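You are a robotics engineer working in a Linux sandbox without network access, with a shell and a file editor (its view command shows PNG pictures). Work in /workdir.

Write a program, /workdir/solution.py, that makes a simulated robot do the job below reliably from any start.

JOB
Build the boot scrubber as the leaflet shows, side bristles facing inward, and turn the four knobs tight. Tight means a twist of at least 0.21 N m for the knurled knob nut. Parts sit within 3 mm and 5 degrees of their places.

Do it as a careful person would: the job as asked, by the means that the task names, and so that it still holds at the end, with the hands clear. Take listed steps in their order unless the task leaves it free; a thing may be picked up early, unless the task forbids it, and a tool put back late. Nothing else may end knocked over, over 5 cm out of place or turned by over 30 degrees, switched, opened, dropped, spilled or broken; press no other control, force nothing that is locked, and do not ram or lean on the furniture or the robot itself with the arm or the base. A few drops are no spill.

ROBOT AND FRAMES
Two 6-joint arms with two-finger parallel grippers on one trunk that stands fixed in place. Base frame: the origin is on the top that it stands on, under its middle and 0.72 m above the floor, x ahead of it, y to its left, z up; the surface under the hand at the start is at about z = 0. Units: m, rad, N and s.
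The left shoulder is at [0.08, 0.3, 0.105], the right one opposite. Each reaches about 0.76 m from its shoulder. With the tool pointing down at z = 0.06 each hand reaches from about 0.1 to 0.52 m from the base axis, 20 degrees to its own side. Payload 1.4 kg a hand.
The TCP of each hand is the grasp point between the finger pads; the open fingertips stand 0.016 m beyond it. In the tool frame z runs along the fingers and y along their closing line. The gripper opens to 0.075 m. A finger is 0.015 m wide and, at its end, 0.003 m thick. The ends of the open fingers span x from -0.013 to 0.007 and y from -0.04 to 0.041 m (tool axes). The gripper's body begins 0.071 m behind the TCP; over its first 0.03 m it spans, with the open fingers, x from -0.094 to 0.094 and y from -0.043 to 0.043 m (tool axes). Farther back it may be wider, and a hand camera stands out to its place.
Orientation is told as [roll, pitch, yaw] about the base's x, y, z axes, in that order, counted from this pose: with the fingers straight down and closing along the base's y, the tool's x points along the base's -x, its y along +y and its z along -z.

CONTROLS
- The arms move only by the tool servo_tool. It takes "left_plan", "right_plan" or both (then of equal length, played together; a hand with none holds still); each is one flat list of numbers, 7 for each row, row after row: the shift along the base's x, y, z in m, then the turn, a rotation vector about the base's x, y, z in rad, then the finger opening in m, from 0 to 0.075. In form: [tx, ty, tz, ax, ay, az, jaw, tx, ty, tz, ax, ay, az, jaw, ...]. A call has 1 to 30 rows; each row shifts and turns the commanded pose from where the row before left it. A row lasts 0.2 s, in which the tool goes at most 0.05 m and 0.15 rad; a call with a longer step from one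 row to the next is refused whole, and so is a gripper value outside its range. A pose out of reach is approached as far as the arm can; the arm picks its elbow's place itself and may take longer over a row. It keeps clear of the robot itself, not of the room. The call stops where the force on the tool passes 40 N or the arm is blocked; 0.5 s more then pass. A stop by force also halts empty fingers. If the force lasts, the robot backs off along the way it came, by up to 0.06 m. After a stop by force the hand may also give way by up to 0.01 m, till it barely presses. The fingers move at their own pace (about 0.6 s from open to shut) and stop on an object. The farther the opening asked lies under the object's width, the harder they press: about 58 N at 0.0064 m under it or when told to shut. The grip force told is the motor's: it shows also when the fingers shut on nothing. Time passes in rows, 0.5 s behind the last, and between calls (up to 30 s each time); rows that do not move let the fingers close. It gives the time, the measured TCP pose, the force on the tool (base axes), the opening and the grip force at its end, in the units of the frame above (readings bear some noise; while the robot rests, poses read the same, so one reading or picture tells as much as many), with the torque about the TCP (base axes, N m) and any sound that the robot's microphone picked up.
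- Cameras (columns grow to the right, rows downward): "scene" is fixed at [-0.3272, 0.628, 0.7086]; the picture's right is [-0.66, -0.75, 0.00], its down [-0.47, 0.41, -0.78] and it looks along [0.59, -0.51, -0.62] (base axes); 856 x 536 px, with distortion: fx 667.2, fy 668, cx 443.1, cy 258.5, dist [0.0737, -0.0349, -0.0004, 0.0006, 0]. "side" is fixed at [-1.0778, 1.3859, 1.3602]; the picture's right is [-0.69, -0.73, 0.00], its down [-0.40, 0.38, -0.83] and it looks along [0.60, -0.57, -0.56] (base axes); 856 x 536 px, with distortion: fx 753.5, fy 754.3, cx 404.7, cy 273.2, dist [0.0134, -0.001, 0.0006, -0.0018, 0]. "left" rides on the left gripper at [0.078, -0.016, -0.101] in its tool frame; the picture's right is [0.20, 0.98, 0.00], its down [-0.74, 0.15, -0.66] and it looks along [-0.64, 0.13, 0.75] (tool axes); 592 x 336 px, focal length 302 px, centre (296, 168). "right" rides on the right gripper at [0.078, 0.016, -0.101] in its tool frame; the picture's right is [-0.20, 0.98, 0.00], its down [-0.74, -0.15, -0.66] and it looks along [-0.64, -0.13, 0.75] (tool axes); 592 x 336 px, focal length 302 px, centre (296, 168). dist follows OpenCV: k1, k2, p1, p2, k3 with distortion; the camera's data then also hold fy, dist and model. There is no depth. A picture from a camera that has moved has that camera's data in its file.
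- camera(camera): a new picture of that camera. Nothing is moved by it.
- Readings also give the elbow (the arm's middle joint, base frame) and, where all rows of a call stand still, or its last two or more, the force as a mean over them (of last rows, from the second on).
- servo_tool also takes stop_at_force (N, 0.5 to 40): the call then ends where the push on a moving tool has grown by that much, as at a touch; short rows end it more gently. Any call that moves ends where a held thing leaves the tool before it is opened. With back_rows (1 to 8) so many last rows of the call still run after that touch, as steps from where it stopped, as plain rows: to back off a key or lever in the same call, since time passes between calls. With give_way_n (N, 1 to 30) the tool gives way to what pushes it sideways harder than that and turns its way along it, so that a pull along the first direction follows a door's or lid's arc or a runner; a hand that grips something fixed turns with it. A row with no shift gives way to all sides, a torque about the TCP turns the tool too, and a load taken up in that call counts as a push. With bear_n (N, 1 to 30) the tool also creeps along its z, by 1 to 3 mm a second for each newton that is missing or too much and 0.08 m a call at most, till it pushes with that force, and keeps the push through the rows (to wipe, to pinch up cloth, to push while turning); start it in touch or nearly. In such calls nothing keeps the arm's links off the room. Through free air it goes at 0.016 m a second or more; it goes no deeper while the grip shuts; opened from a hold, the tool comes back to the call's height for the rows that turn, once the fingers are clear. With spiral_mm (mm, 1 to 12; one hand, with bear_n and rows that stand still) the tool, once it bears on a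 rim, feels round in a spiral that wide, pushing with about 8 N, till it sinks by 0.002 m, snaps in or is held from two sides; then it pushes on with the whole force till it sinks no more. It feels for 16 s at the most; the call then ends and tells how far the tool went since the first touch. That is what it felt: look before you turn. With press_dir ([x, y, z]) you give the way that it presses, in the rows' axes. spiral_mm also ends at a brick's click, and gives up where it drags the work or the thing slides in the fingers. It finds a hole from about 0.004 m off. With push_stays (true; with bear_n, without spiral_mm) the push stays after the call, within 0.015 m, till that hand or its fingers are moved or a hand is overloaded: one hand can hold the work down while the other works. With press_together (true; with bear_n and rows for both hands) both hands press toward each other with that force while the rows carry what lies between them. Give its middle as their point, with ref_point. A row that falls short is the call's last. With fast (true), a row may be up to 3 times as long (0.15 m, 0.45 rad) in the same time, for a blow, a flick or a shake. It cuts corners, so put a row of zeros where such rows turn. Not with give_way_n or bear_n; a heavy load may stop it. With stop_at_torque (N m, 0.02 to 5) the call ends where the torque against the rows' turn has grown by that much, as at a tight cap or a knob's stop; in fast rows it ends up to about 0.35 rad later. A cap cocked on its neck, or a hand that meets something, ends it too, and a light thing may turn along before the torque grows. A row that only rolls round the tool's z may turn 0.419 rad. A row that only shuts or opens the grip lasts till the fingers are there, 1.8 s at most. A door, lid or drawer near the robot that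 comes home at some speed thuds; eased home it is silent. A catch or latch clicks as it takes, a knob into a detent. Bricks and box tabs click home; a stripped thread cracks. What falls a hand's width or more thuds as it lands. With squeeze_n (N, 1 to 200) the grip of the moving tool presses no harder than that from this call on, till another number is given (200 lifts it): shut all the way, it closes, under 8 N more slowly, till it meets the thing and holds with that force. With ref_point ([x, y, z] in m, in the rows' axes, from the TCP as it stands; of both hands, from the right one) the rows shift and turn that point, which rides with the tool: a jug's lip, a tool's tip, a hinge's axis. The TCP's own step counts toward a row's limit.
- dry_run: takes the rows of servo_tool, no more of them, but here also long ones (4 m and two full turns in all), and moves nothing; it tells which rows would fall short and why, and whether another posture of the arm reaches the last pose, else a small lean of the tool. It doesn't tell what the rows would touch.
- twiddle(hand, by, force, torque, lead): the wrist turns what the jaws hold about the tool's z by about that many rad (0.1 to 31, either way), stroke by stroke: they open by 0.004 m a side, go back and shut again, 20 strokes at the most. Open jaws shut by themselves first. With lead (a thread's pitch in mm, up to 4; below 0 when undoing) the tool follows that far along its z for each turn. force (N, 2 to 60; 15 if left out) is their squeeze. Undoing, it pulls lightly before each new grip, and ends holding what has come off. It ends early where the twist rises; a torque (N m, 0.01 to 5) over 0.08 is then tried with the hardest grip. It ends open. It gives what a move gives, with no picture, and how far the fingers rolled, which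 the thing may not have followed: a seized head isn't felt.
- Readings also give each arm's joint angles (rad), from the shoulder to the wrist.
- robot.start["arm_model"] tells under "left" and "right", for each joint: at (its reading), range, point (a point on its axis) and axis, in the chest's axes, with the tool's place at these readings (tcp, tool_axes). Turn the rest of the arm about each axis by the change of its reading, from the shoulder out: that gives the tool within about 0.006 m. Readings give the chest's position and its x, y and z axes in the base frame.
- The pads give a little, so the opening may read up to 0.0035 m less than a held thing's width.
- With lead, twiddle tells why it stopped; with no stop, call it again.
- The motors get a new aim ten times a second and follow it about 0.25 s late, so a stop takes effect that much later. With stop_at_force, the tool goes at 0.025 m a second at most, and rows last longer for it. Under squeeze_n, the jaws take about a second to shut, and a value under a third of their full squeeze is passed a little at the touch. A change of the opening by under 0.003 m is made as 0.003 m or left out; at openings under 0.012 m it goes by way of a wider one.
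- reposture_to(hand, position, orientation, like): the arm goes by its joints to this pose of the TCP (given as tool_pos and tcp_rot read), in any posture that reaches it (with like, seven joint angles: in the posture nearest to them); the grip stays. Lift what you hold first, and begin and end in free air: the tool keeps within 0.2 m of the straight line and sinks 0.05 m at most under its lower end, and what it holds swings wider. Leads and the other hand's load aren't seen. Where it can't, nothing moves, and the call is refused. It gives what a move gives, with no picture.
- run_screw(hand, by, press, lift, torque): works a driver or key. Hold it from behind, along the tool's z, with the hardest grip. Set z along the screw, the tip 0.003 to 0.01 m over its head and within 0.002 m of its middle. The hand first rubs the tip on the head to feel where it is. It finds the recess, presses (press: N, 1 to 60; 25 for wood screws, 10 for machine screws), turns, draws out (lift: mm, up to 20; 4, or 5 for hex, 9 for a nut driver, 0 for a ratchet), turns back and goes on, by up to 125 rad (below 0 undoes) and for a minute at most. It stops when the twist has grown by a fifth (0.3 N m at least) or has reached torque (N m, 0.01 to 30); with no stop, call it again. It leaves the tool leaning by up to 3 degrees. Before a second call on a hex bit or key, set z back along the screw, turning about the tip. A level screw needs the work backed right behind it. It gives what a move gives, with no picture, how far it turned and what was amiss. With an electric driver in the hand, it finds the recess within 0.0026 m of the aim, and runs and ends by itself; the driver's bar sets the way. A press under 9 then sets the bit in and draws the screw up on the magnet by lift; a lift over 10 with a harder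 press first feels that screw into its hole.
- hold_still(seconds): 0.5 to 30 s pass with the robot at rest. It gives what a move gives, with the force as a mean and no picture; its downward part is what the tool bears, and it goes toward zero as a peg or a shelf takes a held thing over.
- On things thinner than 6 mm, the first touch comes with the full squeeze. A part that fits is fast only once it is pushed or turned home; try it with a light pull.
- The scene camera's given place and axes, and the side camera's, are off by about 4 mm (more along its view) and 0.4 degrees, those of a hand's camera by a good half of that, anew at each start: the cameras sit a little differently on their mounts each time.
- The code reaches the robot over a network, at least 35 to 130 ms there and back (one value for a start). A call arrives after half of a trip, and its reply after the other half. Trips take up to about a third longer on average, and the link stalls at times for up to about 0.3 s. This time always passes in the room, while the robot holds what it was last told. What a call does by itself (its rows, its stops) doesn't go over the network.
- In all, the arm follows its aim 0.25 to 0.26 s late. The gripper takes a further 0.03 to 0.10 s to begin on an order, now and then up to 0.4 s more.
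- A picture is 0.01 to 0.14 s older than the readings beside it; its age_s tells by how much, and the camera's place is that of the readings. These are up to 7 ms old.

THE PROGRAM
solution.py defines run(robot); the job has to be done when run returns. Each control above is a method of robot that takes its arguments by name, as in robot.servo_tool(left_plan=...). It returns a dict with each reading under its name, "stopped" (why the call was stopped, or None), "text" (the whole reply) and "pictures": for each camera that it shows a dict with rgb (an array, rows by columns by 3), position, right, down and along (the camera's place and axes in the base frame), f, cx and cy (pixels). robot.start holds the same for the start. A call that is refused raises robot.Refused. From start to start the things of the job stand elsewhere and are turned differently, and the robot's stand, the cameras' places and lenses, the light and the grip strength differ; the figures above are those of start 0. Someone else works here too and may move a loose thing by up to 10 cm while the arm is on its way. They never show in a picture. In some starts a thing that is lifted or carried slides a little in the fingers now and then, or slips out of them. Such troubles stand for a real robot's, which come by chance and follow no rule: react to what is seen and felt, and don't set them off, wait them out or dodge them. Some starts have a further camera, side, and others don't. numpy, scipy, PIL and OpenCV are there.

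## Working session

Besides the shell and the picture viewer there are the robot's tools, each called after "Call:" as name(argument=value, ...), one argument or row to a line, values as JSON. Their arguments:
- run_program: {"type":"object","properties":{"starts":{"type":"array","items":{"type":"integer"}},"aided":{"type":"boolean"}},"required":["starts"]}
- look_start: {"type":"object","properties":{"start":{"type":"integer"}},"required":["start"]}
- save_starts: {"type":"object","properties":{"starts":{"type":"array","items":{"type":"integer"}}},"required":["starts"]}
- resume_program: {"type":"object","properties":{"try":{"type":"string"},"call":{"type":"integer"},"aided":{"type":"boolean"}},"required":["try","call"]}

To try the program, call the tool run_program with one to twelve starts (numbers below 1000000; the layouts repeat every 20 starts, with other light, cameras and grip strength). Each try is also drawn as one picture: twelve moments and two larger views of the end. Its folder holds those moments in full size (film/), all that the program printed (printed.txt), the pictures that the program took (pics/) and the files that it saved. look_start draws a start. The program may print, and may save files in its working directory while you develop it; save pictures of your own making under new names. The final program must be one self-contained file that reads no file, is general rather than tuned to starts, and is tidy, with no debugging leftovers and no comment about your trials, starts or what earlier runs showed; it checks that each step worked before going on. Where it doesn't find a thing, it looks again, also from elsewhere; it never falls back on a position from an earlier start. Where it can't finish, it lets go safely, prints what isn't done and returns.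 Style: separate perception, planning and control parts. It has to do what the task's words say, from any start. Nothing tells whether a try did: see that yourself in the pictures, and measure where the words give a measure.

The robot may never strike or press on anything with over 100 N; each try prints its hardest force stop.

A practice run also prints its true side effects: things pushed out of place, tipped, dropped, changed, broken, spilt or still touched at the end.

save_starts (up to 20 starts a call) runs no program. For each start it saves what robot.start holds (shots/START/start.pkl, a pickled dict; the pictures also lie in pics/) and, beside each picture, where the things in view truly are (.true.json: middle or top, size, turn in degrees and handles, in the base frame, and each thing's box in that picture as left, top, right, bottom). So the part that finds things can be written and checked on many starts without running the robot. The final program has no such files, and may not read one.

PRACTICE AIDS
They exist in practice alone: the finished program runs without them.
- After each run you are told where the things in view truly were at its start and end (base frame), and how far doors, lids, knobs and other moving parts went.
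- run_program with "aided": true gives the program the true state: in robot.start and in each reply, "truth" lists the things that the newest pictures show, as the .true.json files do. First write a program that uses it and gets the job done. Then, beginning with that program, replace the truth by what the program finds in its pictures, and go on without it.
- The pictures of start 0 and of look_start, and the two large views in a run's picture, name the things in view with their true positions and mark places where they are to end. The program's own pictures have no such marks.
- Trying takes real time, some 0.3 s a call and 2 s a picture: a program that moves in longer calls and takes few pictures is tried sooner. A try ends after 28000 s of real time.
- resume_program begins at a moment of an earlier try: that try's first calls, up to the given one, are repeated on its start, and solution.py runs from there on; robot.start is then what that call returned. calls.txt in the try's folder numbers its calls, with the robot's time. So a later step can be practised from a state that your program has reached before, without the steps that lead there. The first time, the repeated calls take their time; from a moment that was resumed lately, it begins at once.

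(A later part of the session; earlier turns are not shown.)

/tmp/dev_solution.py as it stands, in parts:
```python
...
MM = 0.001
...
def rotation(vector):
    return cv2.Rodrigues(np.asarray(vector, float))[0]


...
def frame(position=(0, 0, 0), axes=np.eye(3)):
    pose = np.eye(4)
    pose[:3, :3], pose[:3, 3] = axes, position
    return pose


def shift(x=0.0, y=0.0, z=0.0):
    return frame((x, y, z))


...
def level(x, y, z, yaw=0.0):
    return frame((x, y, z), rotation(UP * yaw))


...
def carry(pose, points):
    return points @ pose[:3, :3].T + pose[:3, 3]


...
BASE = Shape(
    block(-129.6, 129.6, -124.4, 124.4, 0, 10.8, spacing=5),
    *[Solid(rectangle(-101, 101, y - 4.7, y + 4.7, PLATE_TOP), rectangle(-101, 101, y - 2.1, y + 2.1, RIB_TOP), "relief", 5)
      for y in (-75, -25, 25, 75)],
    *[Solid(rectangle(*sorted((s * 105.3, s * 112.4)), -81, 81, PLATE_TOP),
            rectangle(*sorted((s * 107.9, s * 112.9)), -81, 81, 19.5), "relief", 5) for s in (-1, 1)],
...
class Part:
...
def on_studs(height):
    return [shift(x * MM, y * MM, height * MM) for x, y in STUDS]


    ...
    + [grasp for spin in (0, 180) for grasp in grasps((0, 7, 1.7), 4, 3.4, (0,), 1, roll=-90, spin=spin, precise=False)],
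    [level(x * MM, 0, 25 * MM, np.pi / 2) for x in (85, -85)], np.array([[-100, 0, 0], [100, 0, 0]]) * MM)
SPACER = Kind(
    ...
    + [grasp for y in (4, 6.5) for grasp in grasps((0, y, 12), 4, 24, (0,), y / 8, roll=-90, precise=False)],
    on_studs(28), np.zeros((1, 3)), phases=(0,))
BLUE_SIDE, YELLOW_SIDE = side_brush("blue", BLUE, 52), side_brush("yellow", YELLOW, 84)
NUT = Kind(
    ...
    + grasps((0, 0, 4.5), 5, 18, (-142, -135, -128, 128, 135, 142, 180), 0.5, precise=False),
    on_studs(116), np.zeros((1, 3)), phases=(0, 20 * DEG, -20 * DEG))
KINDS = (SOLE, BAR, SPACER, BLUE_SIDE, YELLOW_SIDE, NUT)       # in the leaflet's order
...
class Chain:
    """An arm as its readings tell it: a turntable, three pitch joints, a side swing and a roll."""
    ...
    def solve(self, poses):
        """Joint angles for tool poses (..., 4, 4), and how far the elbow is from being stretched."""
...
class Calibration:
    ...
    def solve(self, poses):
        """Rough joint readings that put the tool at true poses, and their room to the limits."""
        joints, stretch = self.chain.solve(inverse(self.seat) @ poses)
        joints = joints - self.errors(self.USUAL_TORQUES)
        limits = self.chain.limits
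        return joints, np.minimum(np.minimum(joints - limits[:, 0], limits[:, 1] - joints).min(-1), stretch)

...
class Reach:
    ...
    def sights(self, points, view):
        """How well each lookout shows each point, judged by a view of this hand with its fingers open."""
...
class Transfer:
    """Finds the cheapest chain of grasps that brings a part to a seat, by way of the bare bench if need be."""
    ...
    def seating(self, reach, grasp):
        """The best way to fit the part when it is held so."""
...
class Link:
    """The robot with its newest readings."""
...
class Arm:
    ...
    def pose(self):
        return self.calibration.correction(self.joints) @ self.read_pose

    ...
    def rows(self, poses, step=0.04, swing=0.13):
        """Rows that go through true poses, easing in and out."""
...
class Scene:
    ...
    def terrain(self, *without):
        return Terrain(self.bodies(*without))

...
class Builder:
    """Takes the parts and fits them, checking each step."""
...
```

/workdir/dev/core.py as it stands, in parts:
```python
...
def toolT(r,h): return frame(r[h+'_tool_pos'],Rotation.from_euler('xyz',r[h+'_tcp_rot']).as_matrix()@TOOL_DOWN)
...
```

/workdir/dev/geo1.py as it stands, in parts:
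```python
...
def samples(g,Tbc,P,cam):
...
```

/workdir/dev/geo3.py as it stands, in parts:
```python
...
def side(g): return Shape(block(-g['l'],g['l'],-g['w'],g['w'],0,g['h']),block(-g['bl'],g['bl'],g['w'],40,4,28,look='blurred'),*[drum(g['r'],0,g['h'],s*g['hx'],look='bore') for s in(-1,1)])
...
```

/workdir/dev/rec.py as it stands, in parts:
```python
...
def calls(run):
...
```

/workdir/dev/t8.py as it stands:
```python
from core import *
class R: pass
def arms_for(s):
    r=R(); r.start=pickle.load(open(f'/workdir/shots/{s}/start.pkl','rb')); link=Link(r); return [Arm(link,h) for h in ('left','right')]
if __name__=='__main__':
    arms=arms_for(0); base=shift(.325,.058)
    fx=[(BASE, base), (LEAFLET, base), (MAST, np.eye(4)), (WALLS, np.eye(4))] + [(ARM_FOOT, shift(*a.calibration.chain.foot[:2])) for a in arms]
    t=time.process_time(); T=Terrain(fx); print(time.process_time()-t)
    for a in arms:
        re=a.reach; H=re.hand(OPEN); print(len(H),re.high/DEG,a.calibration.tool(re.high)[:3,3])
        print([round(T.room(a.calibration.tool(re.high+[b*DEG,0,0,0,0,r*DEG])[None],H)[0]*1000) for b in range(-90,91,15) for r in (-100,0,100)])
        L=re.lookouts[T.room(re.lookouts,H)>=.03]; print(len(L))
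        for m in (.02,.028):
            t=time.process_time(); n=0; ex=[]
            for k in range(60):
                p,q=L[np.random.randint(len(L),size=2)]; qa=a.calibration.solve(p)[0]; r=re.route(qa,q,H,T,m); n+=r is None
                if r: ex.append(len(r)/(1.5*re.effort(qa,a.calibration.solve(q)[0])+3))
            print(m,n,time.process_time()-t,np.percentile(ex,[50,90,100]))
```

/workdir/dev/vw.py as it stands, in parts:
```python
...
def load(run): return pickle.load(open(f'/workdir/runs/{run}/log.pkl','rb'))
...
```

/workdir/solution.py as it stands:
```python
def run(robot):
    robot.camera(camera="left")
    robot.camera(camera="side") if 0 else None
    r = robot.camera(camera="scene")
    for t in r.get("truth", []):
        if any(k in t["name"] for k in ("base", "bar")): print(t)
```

View /workdir/v/a.png

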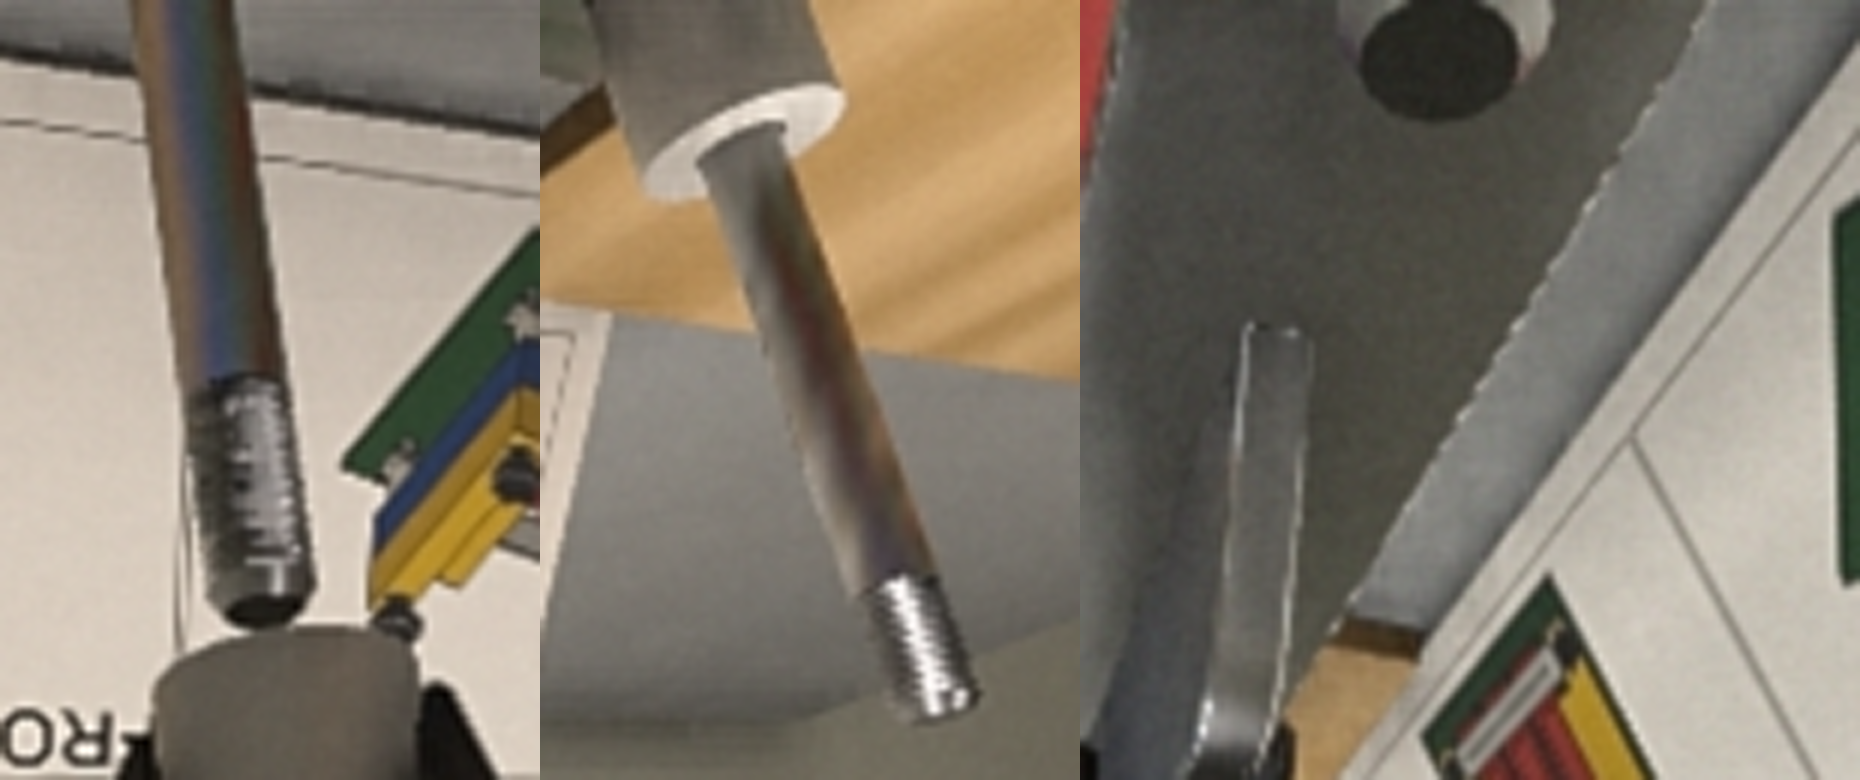

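```bash
cd /workdir; cp /tmp/dev_solution.py solution.py; cat dev/t11.py; python - <<'E'
import re
p='/workdir/src/d_kit.py'; s=open(p).read()
s=s.replace('0, 25 * MM, np.pi / 2)','0, 26 * MM, np.pi / 2)').replace('on_studs(28)','on_studs(30)').replace('BLUE, 52)','BLUE, 54)').replace('YELLOW, 84)','YELLOW, 86)').replace('on_studs(116)','on_studs(118)')
open(p,'w').write(s)
E
cat > dev/t13.py <<'E'
from core import *
start=pickle.load(open('/workdir/runs/012_start3/start.pkl','rb'))
class R: pass
rb=R(); rb.start=start
Link.picture=lambda s,c:start['pictures'][c]
b=Builder(rb); sc=b.scene; sc.base=sc.leaflet=level(.325,.058,0)
def share(reach,view,tools):
    keep=reach.lookouts; reach.lookouts=tools
    r=reach.sights(carry(sc.base,BASE.points[::12]),view).mean(1); reach.lookouts=keep; return r
for kind in KINDS:
    T=sc.terrain()
    if kind.name in sys.argv[1:]:
      for seat in kind.seats:
        for arm in b.arms:
            out=[]
            for gi,g in enumerate(kind.grasps):
                t=Transfer(kind,[sc.base@seat],T,[]); s=t.seating(arm.reach,g)
                if np.isfinite(s.cost):
                    tool=shift(z=kind.entry-s.pose[2,3]+.0035)@s.tool
                    out.append(f"g{gi}:{s.cost:.1f}/d{(s.pose[2,3]-s.seat[2,3])/MM:.0f}/v{share(arm.reach,b.scout.samples[arm],tool[None])[0]*100:.0f}")
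            print(kind.name,(seat[:2,3]/MM).round(),arm.side[0],' '.join(out))
    for seat in kind.seats: sc.parts.append(Part(kind,sc.base@seat,True))
E
cd dev; python t13.py sleeve knob "scraper bar" "blue side brush" "yellow side brush"
```

```text
from core import *
from t8 import arms_for
from sv import truths
names={SOLE:'red',BAR:'scraper',SPACER:'spacer',BLUE_SIDE:'blue',YELLOW_SIDE:'yellow',NUT:'knurled'}
import json
def parts_for(s):
    P=[]
    for t in truths(s):
        for k,n in names.items():
            if t['name'].startswith(n):
                c=np.array(t['centre']); yaw=t.get('yaw',0)*DEG; tilt=t.get('tilt',0)
                if k in (SOLE,BLUE_SIDE,YELLOW_SIDE): yaw-=np.pi/2
                R=level(0,0,0,yaw)
                if k is BAR and tilt>100: R=R@turn(X_AXIS,113*DEG); c=c+[0,0,.003]
                if k is SPACER and tilt>60: R=R@turn(Y_AXIS,np.pi/2); c[2]=.010
                P.append(Part(k,frame(c)@R@frame(-k.shape.middle)))
    extra={1:[(.453,-.462,180),(.44,-.33,0)],8:[(.429,-.422,90),(.47,-.3,0)]}.get(s,[(.43,-.49,0),(.47,-.3,0)])
    for x,y,t in extra: P.append(Part(NUT,level(x,y,0,.4)@rest(KNOB,Y_AXIS,t,1,1).pose))
    return P
def desc(T):
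    z=T[:3,2]; return f"({T[0,3]/MM:.0f},{T[1,3]/MM:.0f},{T[2,3]/MM:.0f}) tilt{np.arccos(-z[2])/DEG:.0f}"
if __name__=='__main__':
  for s in map(int,sys.argv[1:]):
    arms=arms_for(s); base=shift(.375 if s==16 else .325,.058); P=parts_for(s); t0=time.process_time()
    fx=[(BASE, base), (LEAFLET, base), (MAST, np.eye(4)), (WALLS, np.eye(4))] + [(ARM_FOOT, shift(*a.calibration.chain.foot[:2])) for a in arms]
    side={a.reach:a.side[0] for a in arms}; print('--- start',s,len(P))
    vac=[]
    for k in KINDS:
        seats=[base@x for x in k.seats]
        for _ in k.seats:
            line=k.name[:6]+' '
            for leg in range(6):
                loose=[p for p in P if p.kind is k and not p.fitted]
                if not loose: break
                Ts=[Terrain(fx+[q.body for q in P if q is not p]) for p in loose]
                T=Transfer(k,seats,Terrain(fx+[q.body for q in P if not (q.kind is k and not q.fitted and q.middle[0]<STAGE_EDGE)]),vac)
                r=T.choose([a.reach for a in arms],loose,Ts)
                if r is None:
                    line+='NO PLAN '+str([(side[a.reach],i,round(float(c),1)) for a in arms for i,g in enumerate(k.grasps) for p,te in zip(loose,Ts) if (c:=T.taking(a.reach,g,p,te).cost)<99][:8])+str(np.isfinite(T.remaining).sum()); break
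                part,reach,g,stop=r; vac+=[part.middle[:2]]*int(k in (SOLE,BLUE_SIDE) and leg==0); d=T.destination(reach,g)
                line+=f"| {T.cost:.1f} {side[reach]} g{k.grasps.index(g)} c{stop.cost:.1f} {desc(stop.tool)} > {desc(d.tool)} "
                if d.seat is not None: seat=d.seat; seats=[x for x in seats if np.abs(x-seat).sum()>1e-6]; line+=f"drop{(d.pose[2,3]-seat[2,3])/MM:.0f} c{d.cost:.1f}"; part.pose=seat; part.fitted=True; break
                ps,st,_=T.puttings(reach,g); i=st[np.argmin([np.abs(p-d.pose).sum() for p in ps])]; part.pose=np.concatenate([p for _,p,_ in T.stages])[i]
            ("|" in line[10:] or "NO" in line or T.cost>2.5 or len(sys.argv)<3) and print(line)
    print('cpu',round(time.process_time()-t0,1))
scraper bar [85.  0.] l g4:1.4/d10/v9 g5:2.6/d30/v5 g11:1.5/d10/v10 g12:1.3/d10/v4 g13:2.2/d30/v1 g18:1.6/d10/v12 g19:1.7/d20/v5 g20:1.7/d20/v1
scraper bar [85.  0.] r g5:3.0/d30/v4 g12:1.9/d10/v4 g13:2.5/d30/v1 g20:2.1/d20/v1
scraper bar [-85.   0.] l g2:1.8/d10/v25 g3:0.9/d10/v16 g4:0.8/d10/v11 g5:2.4/d30/v5 g10:0.9/d10/v17 g11:0.8/d10/v12 g12:0.8/d10/v6 g13:2.0/d30/v2 g17:0.9/d10/v20 g18:0.8/d10/v13 g19:1.4/d20/v6 g20:1.4/d20/v2
scraper bar [-85.   0.] r g3:1.0/d10/v16 g4:0.8/d10/v11 g5:2.4/d30/v5 g10:1.2/d10/v17 g11:0.9/d10/v11 g12:1.1/d10/v6 g13:2.1/d30/v2 g17:1.7/d10/v20 g18:1.0/d10/v13 g19:1.6/d20/v7 g20:1.6/d20/v2
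sleeve [  85. -100.] l g1:1.8/d0/v31 g2:2.5/d20/v30 g6:2.2/d10/v5 g7:1.3/d10/v1 g8:1.3/d10/v0 g13:2.7/d0/v29 g14:2.7/d0/v30 g15:1.1/d0/v0 g16:1.1/d0/v0 g17:2.3/d20/v0
sleeve [  85. -100.] r g0:2.2/d10/v41 g1:2.2/d20/v24 g2:2.1/d20/v26 g6:1.1/d10/v9 g7:1.1/d10/v1 g8:1.1/d10/v0 g12:2.3/d30/v39 g13:1.8/d0/v40 g14:1.6/d0/v41 g15:0.7/d0/v0 g16:0.7/d0/v0 g17:1.7/d20/v0
sleeve [ 85. 100.] l g0:0.9/d10/v41 g1:0.9/d10/v40 g2:1.0/d0/v38 g3:1.9/d20/v27 g5:1.6/d20/v19 g6:0.9/d10/v5 g7:0.9/d10/v2 g8:0.9/d10/v0 g9:1.5/d10/v27 g11:1.1/d10/v19 g12:2.1/d30/v38 g13:0.5/d0/v40 g14:0.5/d0/v41 g15:0.4/d0/v0 g16:0.5/d0/v0 g17:1.4/d20/v0
sleeve [ 85. 100.] r g8:1.9/d10/v0 g15:1.8/d10/v0 g16:2.8/d30/v0
sleeve [ -85. -100.] l g0:2.0/d20/v31 g1:1.4/d10/v29 g2:1.0/d0/v27 g3:1.9/d20/v24 g5:1.7/d20/v21 g6:0.9/d10/v10 g7:0.9/d10/v3 g8:0.9/d10/v1 g9:1.5/d10/v24 g11:1.2/d10/v20 g14:1.9/d10/v31 g15:0.5/d0/v0 g16:0.5/d0/v0 g17:1.5/d20/v0
sleeve [ -85. -100.] r g0:0.8/d10/v28 g1:0.8/d10/v29 g2:0.8/d0/v34 g3:1.6/d20/v34 g4:2.2/d20/v30 g5:1.4/d20/v25 g6:0.8/d10/v14 g7:0.8/d10/v5 g8:0.8/d10/v0 g9:0.9/d0/v35 g10:2.0/d10/v30 g11:0.9/d10/v25 g12:2.0/d30/v29 g13:0.4/d0/v28 g14:0.4/d0/v28 g15:0.4/d0/v0 g16:0.4/d0/v0 g17:1.4/d20/v0
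sleeve [-85. 100.] l g0:0.8/d10/v35 g1:0.8/d10/v33 g2:0.9/d0/v31 g3:1.3/d0/v35 g4:2.1/d20/v34 g5:1.4/d20/v24 g6:0.8/d10/v13 g7:0.8/d10/v3 g8:0.8/d10/v0 g9:1.1/d0/v33 g10:1.8/d10/v35 g11:0.9/d10/v24 g12:2.0/d30/v37 g13:0.4/d0/v37 g14:0.4/d0/v35 g15:0.4/d0/v0 g16:0.4/d0/v0 g17:1.4/d20/v0
sleeve [-85. 100.] r g0:1.6/d10/v29 g1:2.2/d10/v28 g7:1.3/d10/v3 g8:1.3/d10/v0 g12:2.6/d30/v33 g13:1.1/d0/v30 g14:1.2/d0/v29 g15:0.9/d0/v0 g16:1.1/d0/v0 g17:1.9/d20/v0
blue side brush [   0. -100.] l g4:0.5/d0/v14 g5:0.3/d0/v8 g6:0.3/d0/v3 g11:0.5/d0/v13 g12:0.3/d0/v7 g13:0.9/d10/v3 g18:0.4/d0/v11 g19:0.5/d0/v6 g20:0.6/d0/v3 g44:0.4/d0/v13
blue side brush [   0. -100.] r g3:0.7/d0/v19 g4:0.2/d0/v13 g5:0.1/d0/v6 g6:0.1/d0/v1 g10:0.5/d0/v17 g11:0.1/d0/v11 g12:0.1/d0/v5 g13:0.7/d10/v2 g17:0.4/d0/v16 g18:0.1/d0/v10 g19:0.3/d0/v6 g20:0.4/d0/v2 g43:1.0/d0/v19 g44:0.1/d0/v11
blue side brush [  0. 100.] l g24:0.1/d0/v19 g25:0.0/d0/v13 g26:0.0/d0/v6 g27:0.0/d0/v1 g31:0.1/d0/v17 g32:0.0/d0/v12 g33:0.0/d0/v5 g34:0.7/d10/v2 g38:0.1/d0/v16 g39:0.0/d0/v10 g40:0.3/d0/v5 g41:0.4/d0/v2 g46:0.1/d0/v20 g47:0.0/d0/v11
blue side brush [  0. 100.] r 
yellow side brush [   0. -100.] l g4:0.6/d0/v14 g5:0.3/d0/v8 g6:0.3/d0/v3 g11:0.5/d0/v13 g12:0.3/d0/v7 g13:0.3/d0/v3 g18:0.4/d0/v11 g19:0.2/d0/v6 g20:0.2/d0/v3 g44:0.4/d0/v13
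yellow side brush [   0. -100.] r g3:0.8/d0/v19 g4:0.2/d0/v13 g5:0.1/d0/v6 g6:0.1/d0/v1 g10:0.5/d0/v17 g11:0.1/d0/v11 g12:0.1/d0/v5 g13:0.1/d0/v2 g17:0.4/d0/v16 g18:0.1/d0/v10 g19:0.0/d0/v6 g20:0.0/d0/v2 g43:1.0/d0/v19 g44:0.1/d0/v11
yellow side brush [  0. 100.] l g24:0.1/d0/v19 g25:0.0/d0/v13 g26:0.0/d0/v6 g27:0.0/d0/v1 g31:0.1/d0/v17 g32:0.0/d0/v12 g33:0.0/d0/v5 g34:0.0/d0/v2 g38:0.1/d0/v16 g39:0.0/d0/v10 g40:0.0/d0/v5 g41:0.0/d0/v2 g46:0.1/d0/v20 g47:0.0/d0/v11
yellow side brush [  0. 100.] r 
knob [  85. -100.] l g7:0.8/d10/v1 g8:0.6/d10/v0
knob [  85. -100.] r g6:0.4/d10/v10 g7:0.3/d10/v3 g8:0.3/d10/v0
knob [ 85. 100.] l g5:0.7/d10/v13 g6:0.1/d10/v5 g7:0.1/d10/v2 g8:0.1/d10/v0
knob [ 85. 100.] r 
knob [ -85. -100.] l g5:0.9/d10/v20 g6:0.2/d10/v11 g7:0.2/d10/v4 g8:0.1/d10/v1
knob [ -85. -100.] r g5:0.2/d10/v31 g6:0.0/d10/v15 g7:0.0/d10/v5 g8:0.0/d10/v1
knob [-85. 100.] l g4:1.4/d10/v35 g5:0.2/d10/v21 g6:0.0/d10/v10 g7:0.0/d10/v3 g8:0.2/d10/v0
knob [-85. 100.] r g7:1.2/d10/v1 g8:0.6/d10/v0
```

```bash
cd /workdir/runs/012_start3; awk '/^\[ 418/{exit} /   base|TO True/{print}' notes.txt | sed 's/^\[ *\([0-9]*\)[^]]*\]/\1/' | awk '/TO True/{printf "\n%s: ", $0; next} {printf "%s/%s ", $3, $4}'; echo; grep "  line" notes.txt | sed -n '1,45p' | sed 's/^\[ *\([0-9]*\)[^]]*\]/\1/' | cut -c1-90
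```

```text
83 TO True [325.1 109.2  10. ] 0.1: 0.86/352 0.84/314 0.84/314 0.85/308 0.83/298 0.84/323 
112 TO True [325.1 109.2  10. ] 0.0: 0.84/357 0.82/309 0.83/305 0.84/314 0.78/299 0.82/311 0.8/289 0.81/311 0.83/308 0.84/309 0.83/308 0.84/313 0.78/290 0.81/316 0.85/307 0.85/306 0.84/304 0.82/311 0.79/289 0.84/329 
178 TO True [325.2   9.2  10. ] 0.1: 0.89/300 0.81/198 0.86/224 0.85/233 0.87/195 0.85/247 
204 TO True [325.1  59.2  10. ] 0.6: 0.8/214 0.78/184 0.77/180 0.81/187 0.82/190 0.81/166 0.83/168 
250 TO True [240.1  59.1  25. ] 0.8: 0.91/186 0.9/183 0.91/185 0.88/182 0.77/146 
273 TO True [410.1  59.3  45. ] 2.1: 0.88/101 0.87/90 0.84/80 0.86/83 0.84/89 0.78/58 
320 TO True [410.1  59.3  35. ] 1.5: 0.84/93 0.86/84 0.86/88 0.76/56 0.75/98 
345 TO True [240.  159.1  38. ] 0.9: 0.88/257 0.87/224 0.86/204 0.86/186 
365 TO True [410.  159.3  38. ] 0.9: 0.82/40 0.82/106 0.84/104 0.67/107 
386 TO True [240.3 -40.9  38. ] 0.9: 0.74/66 0.76/105 0.76/109 0.81/141 
407 TO True [410.3 -40.7  38. ] 1.3: 0.72/12 0.82/35 0.81/35 0.78/30 
89   line [[-1.1, 0.1, -0.2], [-0.6, 0.2, -2.8]] [0.2 0.7 0. ]
93   line [[-0.8, 0.1, -0.4], [-0.8, 0.4, -0.3]] [0.2 0.  0.1]
96   line [[-0.5, 0.4, 0.3], [-0.3, -0.6, 0.5]] [ 0.1 -0.  -0.3]
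117   line [[-1.4, -0.1, 0.3], [-1.6, 0.3, 1.0]] [ 0.2 -0.2  0.2]
121   line [[1.0, -0.4, -0.2], [0.8, -0.4, 0.7]] [ 0.2 -0.2  0. ]
123   line [[-0.7, -0.2, 0.3], [-0.1, -2.0, -0.7]] [-0.1  0.3 -0.5]
127   line [[-0.9, 0.6, 0.5], [-0.7, 1.3, -1.2]] [-0.   0.5  0.2]
129   line [[1.2, -0.1, -0.6], [0.8, 0.9, 0.4]] [-0.1 -0.3  0.2]
134   line [[-0.4, 0.8, 0.1], [0.0, -0.3, -0.9]] [ 0.5  0.4 -0.2]
137   line [[-0.2, 0.4, -0.7], [-0.2, -0.8, 0.6]] [-0.1 -0.4 -0.4]
141   line [[0.5, -0.8, 0.8], [0.1, -0.1, 2.2]] [-0.2 -0.4  0.2]
144   line [[0.2, -0.4, -0.5], [0.4, -0.9, -0.8]] [-0.1  0.1 -0.2]
146   line [[0.3, -0.1, -0.5], [0.5, -1.1, -0.8]] [-0.   0.1 -0.3]
151   line [[-2.3, 2.1, 0.8], [-2.3, 1.7, 1.1]] [ 0.3 -0.  -0. ]
155   line [[0.2, -0.8, 1.0], [-0.0, -1.0, 2.4]] [ 0.1 -0.4 -0. ]
159   line [[-0.0, -0.5, -0.5], [0.4, -0.6, -2.5]] [-0.1  0.5 -0. ]
161   line [[0.9, -0.2, 0.6], [0.9, 0.1, 0.6]] [-0.3 -0.1  0. ]
163   line [[0.2, 0.4, 1.0], [0.4, 0.2, 0.1]] [-0.1  0.3 -0.1]
184   line [[0.5, 1.8, -2.8], [0.4, 1.0, -2.0]] [ 0.5 -0.1 -0.1]
187   line [[0.6, -1.2, -0.5], [0.0, 0.7, 0.5]] [-0.1 -0.3  0.5]
189   line [[-0.8, 0.2, 1.0], [-0.6, 0.2, -0.3]] [0.2 0.4 0. ]
209   line [[0.5, 0.6, -0.8], [0.4, 0.8, -0.2]] [ 0.3 -0.1  0.1]
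211   line [[-0.2, 0.8, -1.0], [-0.3, 1.1, -0.3]] [ 0.4 -0.1  0.1]
213   line [[-1.0, 0.3, -0.1], [-0.9, 0.4, -0.9]] [0.1 0.3 0. ]
215   line [[-0.5, 0.1, 0.0], [-0.4, 0.5, -0.8]] [0.1 0.2 0.1]
256   line [[0.1, 0.6, 0.7], [1.1, 0.6, -1.5]] [ 0.6 -0.1  0.3]
258   line [[-0.8, -0.4, 0.2], [0.2, -0.4, -0.9]] [0.3 0.1 0.3]
279   line [[-1.9, 0.5, -0.5], [-1.4, 0.5, -2.8]] [0.7 0.6 0.1]
283   line [[0.1, 0.8, 2.0], [-0.6, 0.8, 1.7]] [ 0.1 -0.1 -0.2]
286   line [[-0.6, 0.7, -0.6], [-0.1, 0.7, -0.8]] [0.1 0.1 0.1]
290   line [[0.6, -0.3, 1.1], [0.4, -0.3, 2.0]] [-0.2 -0.1 -0.1]
326   line [[-0.4, -0.5, -3.3], [0.0, -0.5, -0.7]] [-0.8  0.9  0.1]
330   line [[0.1, -0.3, 1.1], [-0.3, -0.3, 1.7]] [-0.2  0.1 -0.1]
350   line [[-0.2, 0.1, -0.4], [-0.2, 0.1, -0.4]] [0.1 0.  0.1]
371   line [[0.1, -0.2, -1.1], [0.1, -0.2, -1.1]] [ 0.   0.1 -0.3]
391   line [[0.3, 0.3, -0.3], [0.3, 0.3, -0.3]] [ 0.  -0.1 -0. ]
413   line [[1.0, 0.0, -0.8], [1.0, 0.0, -0.8]] [ 0.2 -0.  -0.1]
415   line [[0.4, 0.2, -0.5], [0.4, 0.2, -0.5]] [-0.1 -0.   0.3]
450   line [[0.3, 0.9, 0.1], [0.3, 0.9, 0.1]] [ 0.  -0.   0.1]
453   line [[-0.7, 0.1, 0.1], [-0.7, 0.1, 0.1]] [-0.  -0.1  0.1]
455   line [[-0.7, 0.0, 0.0], [-0.7, 0.0, 0.0]] [-0.1 -0.1  0.1]
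457   line [[-0.0, 0.4, -0.3], [-0.0, 0.4, -0.3]] [-0.  -0.2 -0.3]
461   line [[-0.3, 0.1, 3.7], [-0.3, 0.1, 3.7]] [ 0.2 -0.3  0.2]
465   line [[-0.1, -0.3, -0.1], [-0.1, -0.3, -0.1]] [-0.1  0.1 -0.1]
501   line [[1.9, -1.3, -1.0], [1.9, -1.3, -1.0]] [-0.  -0.1 -0. ]
```

```bash
cd /workdir/dev; cat > t14.py <<'E'
import rec
from core import *
C=rec.calls(sys.argv[1]); st=C[0][2]
for h in ('left','right'):
    ch=Chain(st['arm_model'][h],np.array(st['chest position']))
    cmd=toolT(st,h); rows=[]; qprev=np.array(st[h+'_joint angles'])[JOINTS]
    for i,(n,kw,r) in enumerate(C[1:430],1):
        if n!='servo_tool' or h+'_plan' not in kw: continue
        pl=np.array(kw[h+'_plan']).reshape(-1,7); qs=[ch.solve(cmd)[0]]
        for p in pl: cmd=frame(cmd[:3,3]+p[:3],rotation(p[3:6])@cmd[:3,:3]); qs.append(ch.solve(cmd)[0])
        T=toolT(r,h); q=ch.solve(T)[0]
        if r['stopped']: cmd=T
        else: rows.append((i,qs[-1]-q,qs[-1]-qs[max(-4,-len(qs))],q-qprev))
        qprev=q
    E=np.array([r[1] for r in rows])/DEG; D=np.array([r[2] for r in rows])/DEG; M=np.array([r[3] for r in rows])/DEG
    print(h,len(E))
    for j in range(6):
        a=E[D[:,j]>1.0,j]; b=E[D[:,j]<-1.0,j]
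        print(j,'+',len(a),np.percentile(a,[15,50,85]).round(2),'-',len(b),np.percentile(b,[15,50,85]).round(2))
    if h=='left':
        for r in rows:
            if 113<=r[0]<=148: print(r[0],'err',(r[1]/DEG).round(2),'cmd',(r[2]/DEG).round(2),'mv',(r[3]/DEG).round(2))
E
python t14.py 012
```

```text
left 250
0 + 24 [-0.17  0.07  0.28] - 27 [-0.36 -0.24 -0.06]
1 + 57 [-0.09  0.32  0.7 ] - 41 [-0.46 -0.16  0.12]
2 + 94 [-0.23  0.12  0.51] - 55 [-0.66 -0.35 -0.01]
3 + 54 [-0.28  0.05  0.38] - 90 [-0.61 -0.24  0.13]
4 + 20 [-0.2   0.19  0.42] - 34 [-0.53 -0.26 -0.1 ]
5 + 23 [-0.18  0.07  0.32] - 25 [-0.36 -0.18  0.12]
113 err [ 0.13 -0.31  0.07 -0.59  0.51  0.24] cmd [ 0.45  0.35  0.14 -0.04  0.39  0.52] mv [ 0.5   0.04 -0.03  0.13  0.36  0.45]
115 err [-0.07 -0.22  0.49 -0.9   0.46 -0.03] cmd [ 0.23  1.44  7.34 -8.87  0.33  0.27] mv [  0.47   1.49   8.55 -10.33   0.46   0.59]
116 err [ 0.01 -0.08  0.21 -0.74  0.48 -0.11] cmd [-0.12  0.15  0.23 -0.24 -0.02 -0.15] mv [-0.2   0.01  0.51 -0.4  -0.04 -0.07]
118 err [-0.28 -0.18  0.07 -0.63  0.06 -0.34] cmd [-0.33  0.2  -0.1  -0.2  -0.35 -0.38] mv [-0.05  0.3   0.05 -0.3   0.07 -0.16]
119 err [-0.26 -0.5   0.52 -0.88 -0.09 -0.44] cmd [-0.19 -0.03 -0.14  0.09 -0.29 -0.19] mv [-0.2   0.29 -0.59  0.34 -0.13 -0.08]
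120 err [-0.34 -0.68  0.76 -1.   -0.23 -0.48] cmd [-0.05 -0.23  0.27 -0.15 -0.2  -0.13] mv [ 0.03 -0.04  0.03 -0.03 -0.06 -0.09]
122 err [-0.28 -0.71  0.76 -0.96  0.09 -0.03] cmd [-0.09 -0.05  0.09  0.05 -0.23 -0.09] mv [-0.16 -0.03  0.09  0.01 -0.55 -0.54]
124 err [-0.14 -0.45  0.22 -0.61  0.34  0.08] cmd [-0.03 -0.13  0.14 -0.07  0.26  0.32] mv [-0.17 -0.39  0.68 -0.43  0.01  0.21]
125 err [-0.16 -0.38 -0.03 -0.57  0.33 -0.12] cmd [ 0.11  0.16 -0.35  0.24  0.23  0.17] mv [ 0.12  0.08 -0.1   0.2   0.23  0.37]
126 err [-0.19 -0.26 -0.22 -0.5   0.32 -0.25] cmd [ 0.02  0.1  -0.28  0.1   0.06 -0.09] mv [ 0.05 -0.02 -0.1   0.03  0.08  0.04]
128 err [-0.08 -0.37 -0.04 -0.53  0.47 -0.17] cmd [ 0.23 -0.17  0.21 -0.4   0.31  0.04] mv [ 0.12 -0.05  0.04 -0.37  0.16 -0.04]
130 err [-0.07 -0.18 -0.31 -0.26  0.37 -0.37] cmd [ 0.06  0.16 -0.27  0.39 -0.16 -0.13] mv [ 0.05 -0.03  0.01  0.12 -0.06  0.07]
131 err [-0.12  0.17  0.3  -0.87  0.12 -0.16] cmd [ 0.03  0.55  1.25 -1.71 -0.02 -0.07] mv [ 0.1   0.49  1.34 -2.03  0.22 -0.32]
133 err [-0.19 -0.53 -0.4  -0.09  0.08 -0.19] cmd [-0.02 -0.67 -2.08  2.74 -0.   -0.02] mv [ 0.05 -0.11 -1.78  2.5   0.03  0.01]
135 err [-0.04 -0.43 -0.14 -0.32  0.21  0.04] cmd [-0.04 -0.41  0.6  -0.7  -0.04  0.14] mv [-0.19 -0.51  0.34 -0.47 -0.17 -0.1 ]
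136 err [-0.01 -0.4  -0.27 -0.17  0.24  0.23] cmd [ 0.09  0.01  0.15 -0.11  0.03  0.19] mv [ 0.06 -0.02  0.28 -0.26  0.    0.  ]
138 err [-0.16 -0.21 -0.18 -0.42  0.07 -0.04] cmd [-0.16  0.32 -0.43  0.45 -0.15  0.16] mv [-0.    0.12 -0.52  0.7   0.01  0.43]
139 err [-0.23 -0.07 -0.14 -0.55 -0.03 -0.14] cmd [-0.1   0.14  0.05 -0.16 -0.11 -0.13] mv [-0.03  0.01  0.01 -0.03 -0.   -0.03]
140 err [-0.26  0.07 -0.13 -0.51 -0.13 -0.3 ] cmd [-0.08  0.14  0.04 -0.14 -0.11 -0.11] mv [-0.05 -0.01  0.04 -0.18 -0.01  0.04]
142 err [-0.25 -0.26 -0.06 -0.58  0.19 -0.47] cmd [-0.07  0.31 -0.14  0.2  -0.1  -0.17] mv [-0.08  0.64 -0.22  0.27 -0.41  0.  ]
143 err [-0.32 -0.32 -0.02 -0.43  0.21 -0.27] cmd [-0.01 -0.19  0.06 -0.06  0.19 -0.17] mv [ 0.05 -0.13  0.03 -0.22  0.16 -0.38]
145 err [-0.21 -0.53  0.11 -0.45  0.29  0.03] cmd [ 0.04 -0.13  0.04  0.08  0.11  0.12] mv [-0.07  0.08 -0.1   0.11  0.03 -0.17]
147 err [-0.15 -0.44 -0.12 -0.28  0.21  0.  ] cmd [-0.02 -0.12  0.04  0.09  0.06  0.17] mv [-0.08 -0.22  0.27 -0.09  0.14  0.2 ]
148 err [-0.02  0.21  0.22 -0.64  0.2   0.09] cmd [ 0.05  0.48  1.28 -1.75 -0.02  0.05] mv [-0.05  0.07  1.66 -2.34 -0.03 -0.01]
right 23
0 + 7 [0.03 0.28 0.65] - 12 [-0.1   0.07  0.21]
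1 + 6 [-0.22  0.17  0.8 ] - 9 [-0.33 -0.25  0.1 ]
2 + 14 [-0.21  0.18  0.34] - 7 [-0.99 -0.03  0.75]
3 + 8 [-0.23  0.05  0.41] - 12 [-0.45 -0.22 -0.05]
4 + 10 [0.07 0.27 0.5 ] - 9 [-0.24 -0.05  0.08]
5 + 8 [0.14 0.26 0.37] - 9 [-0.2  -0.08  0.1 ]
```

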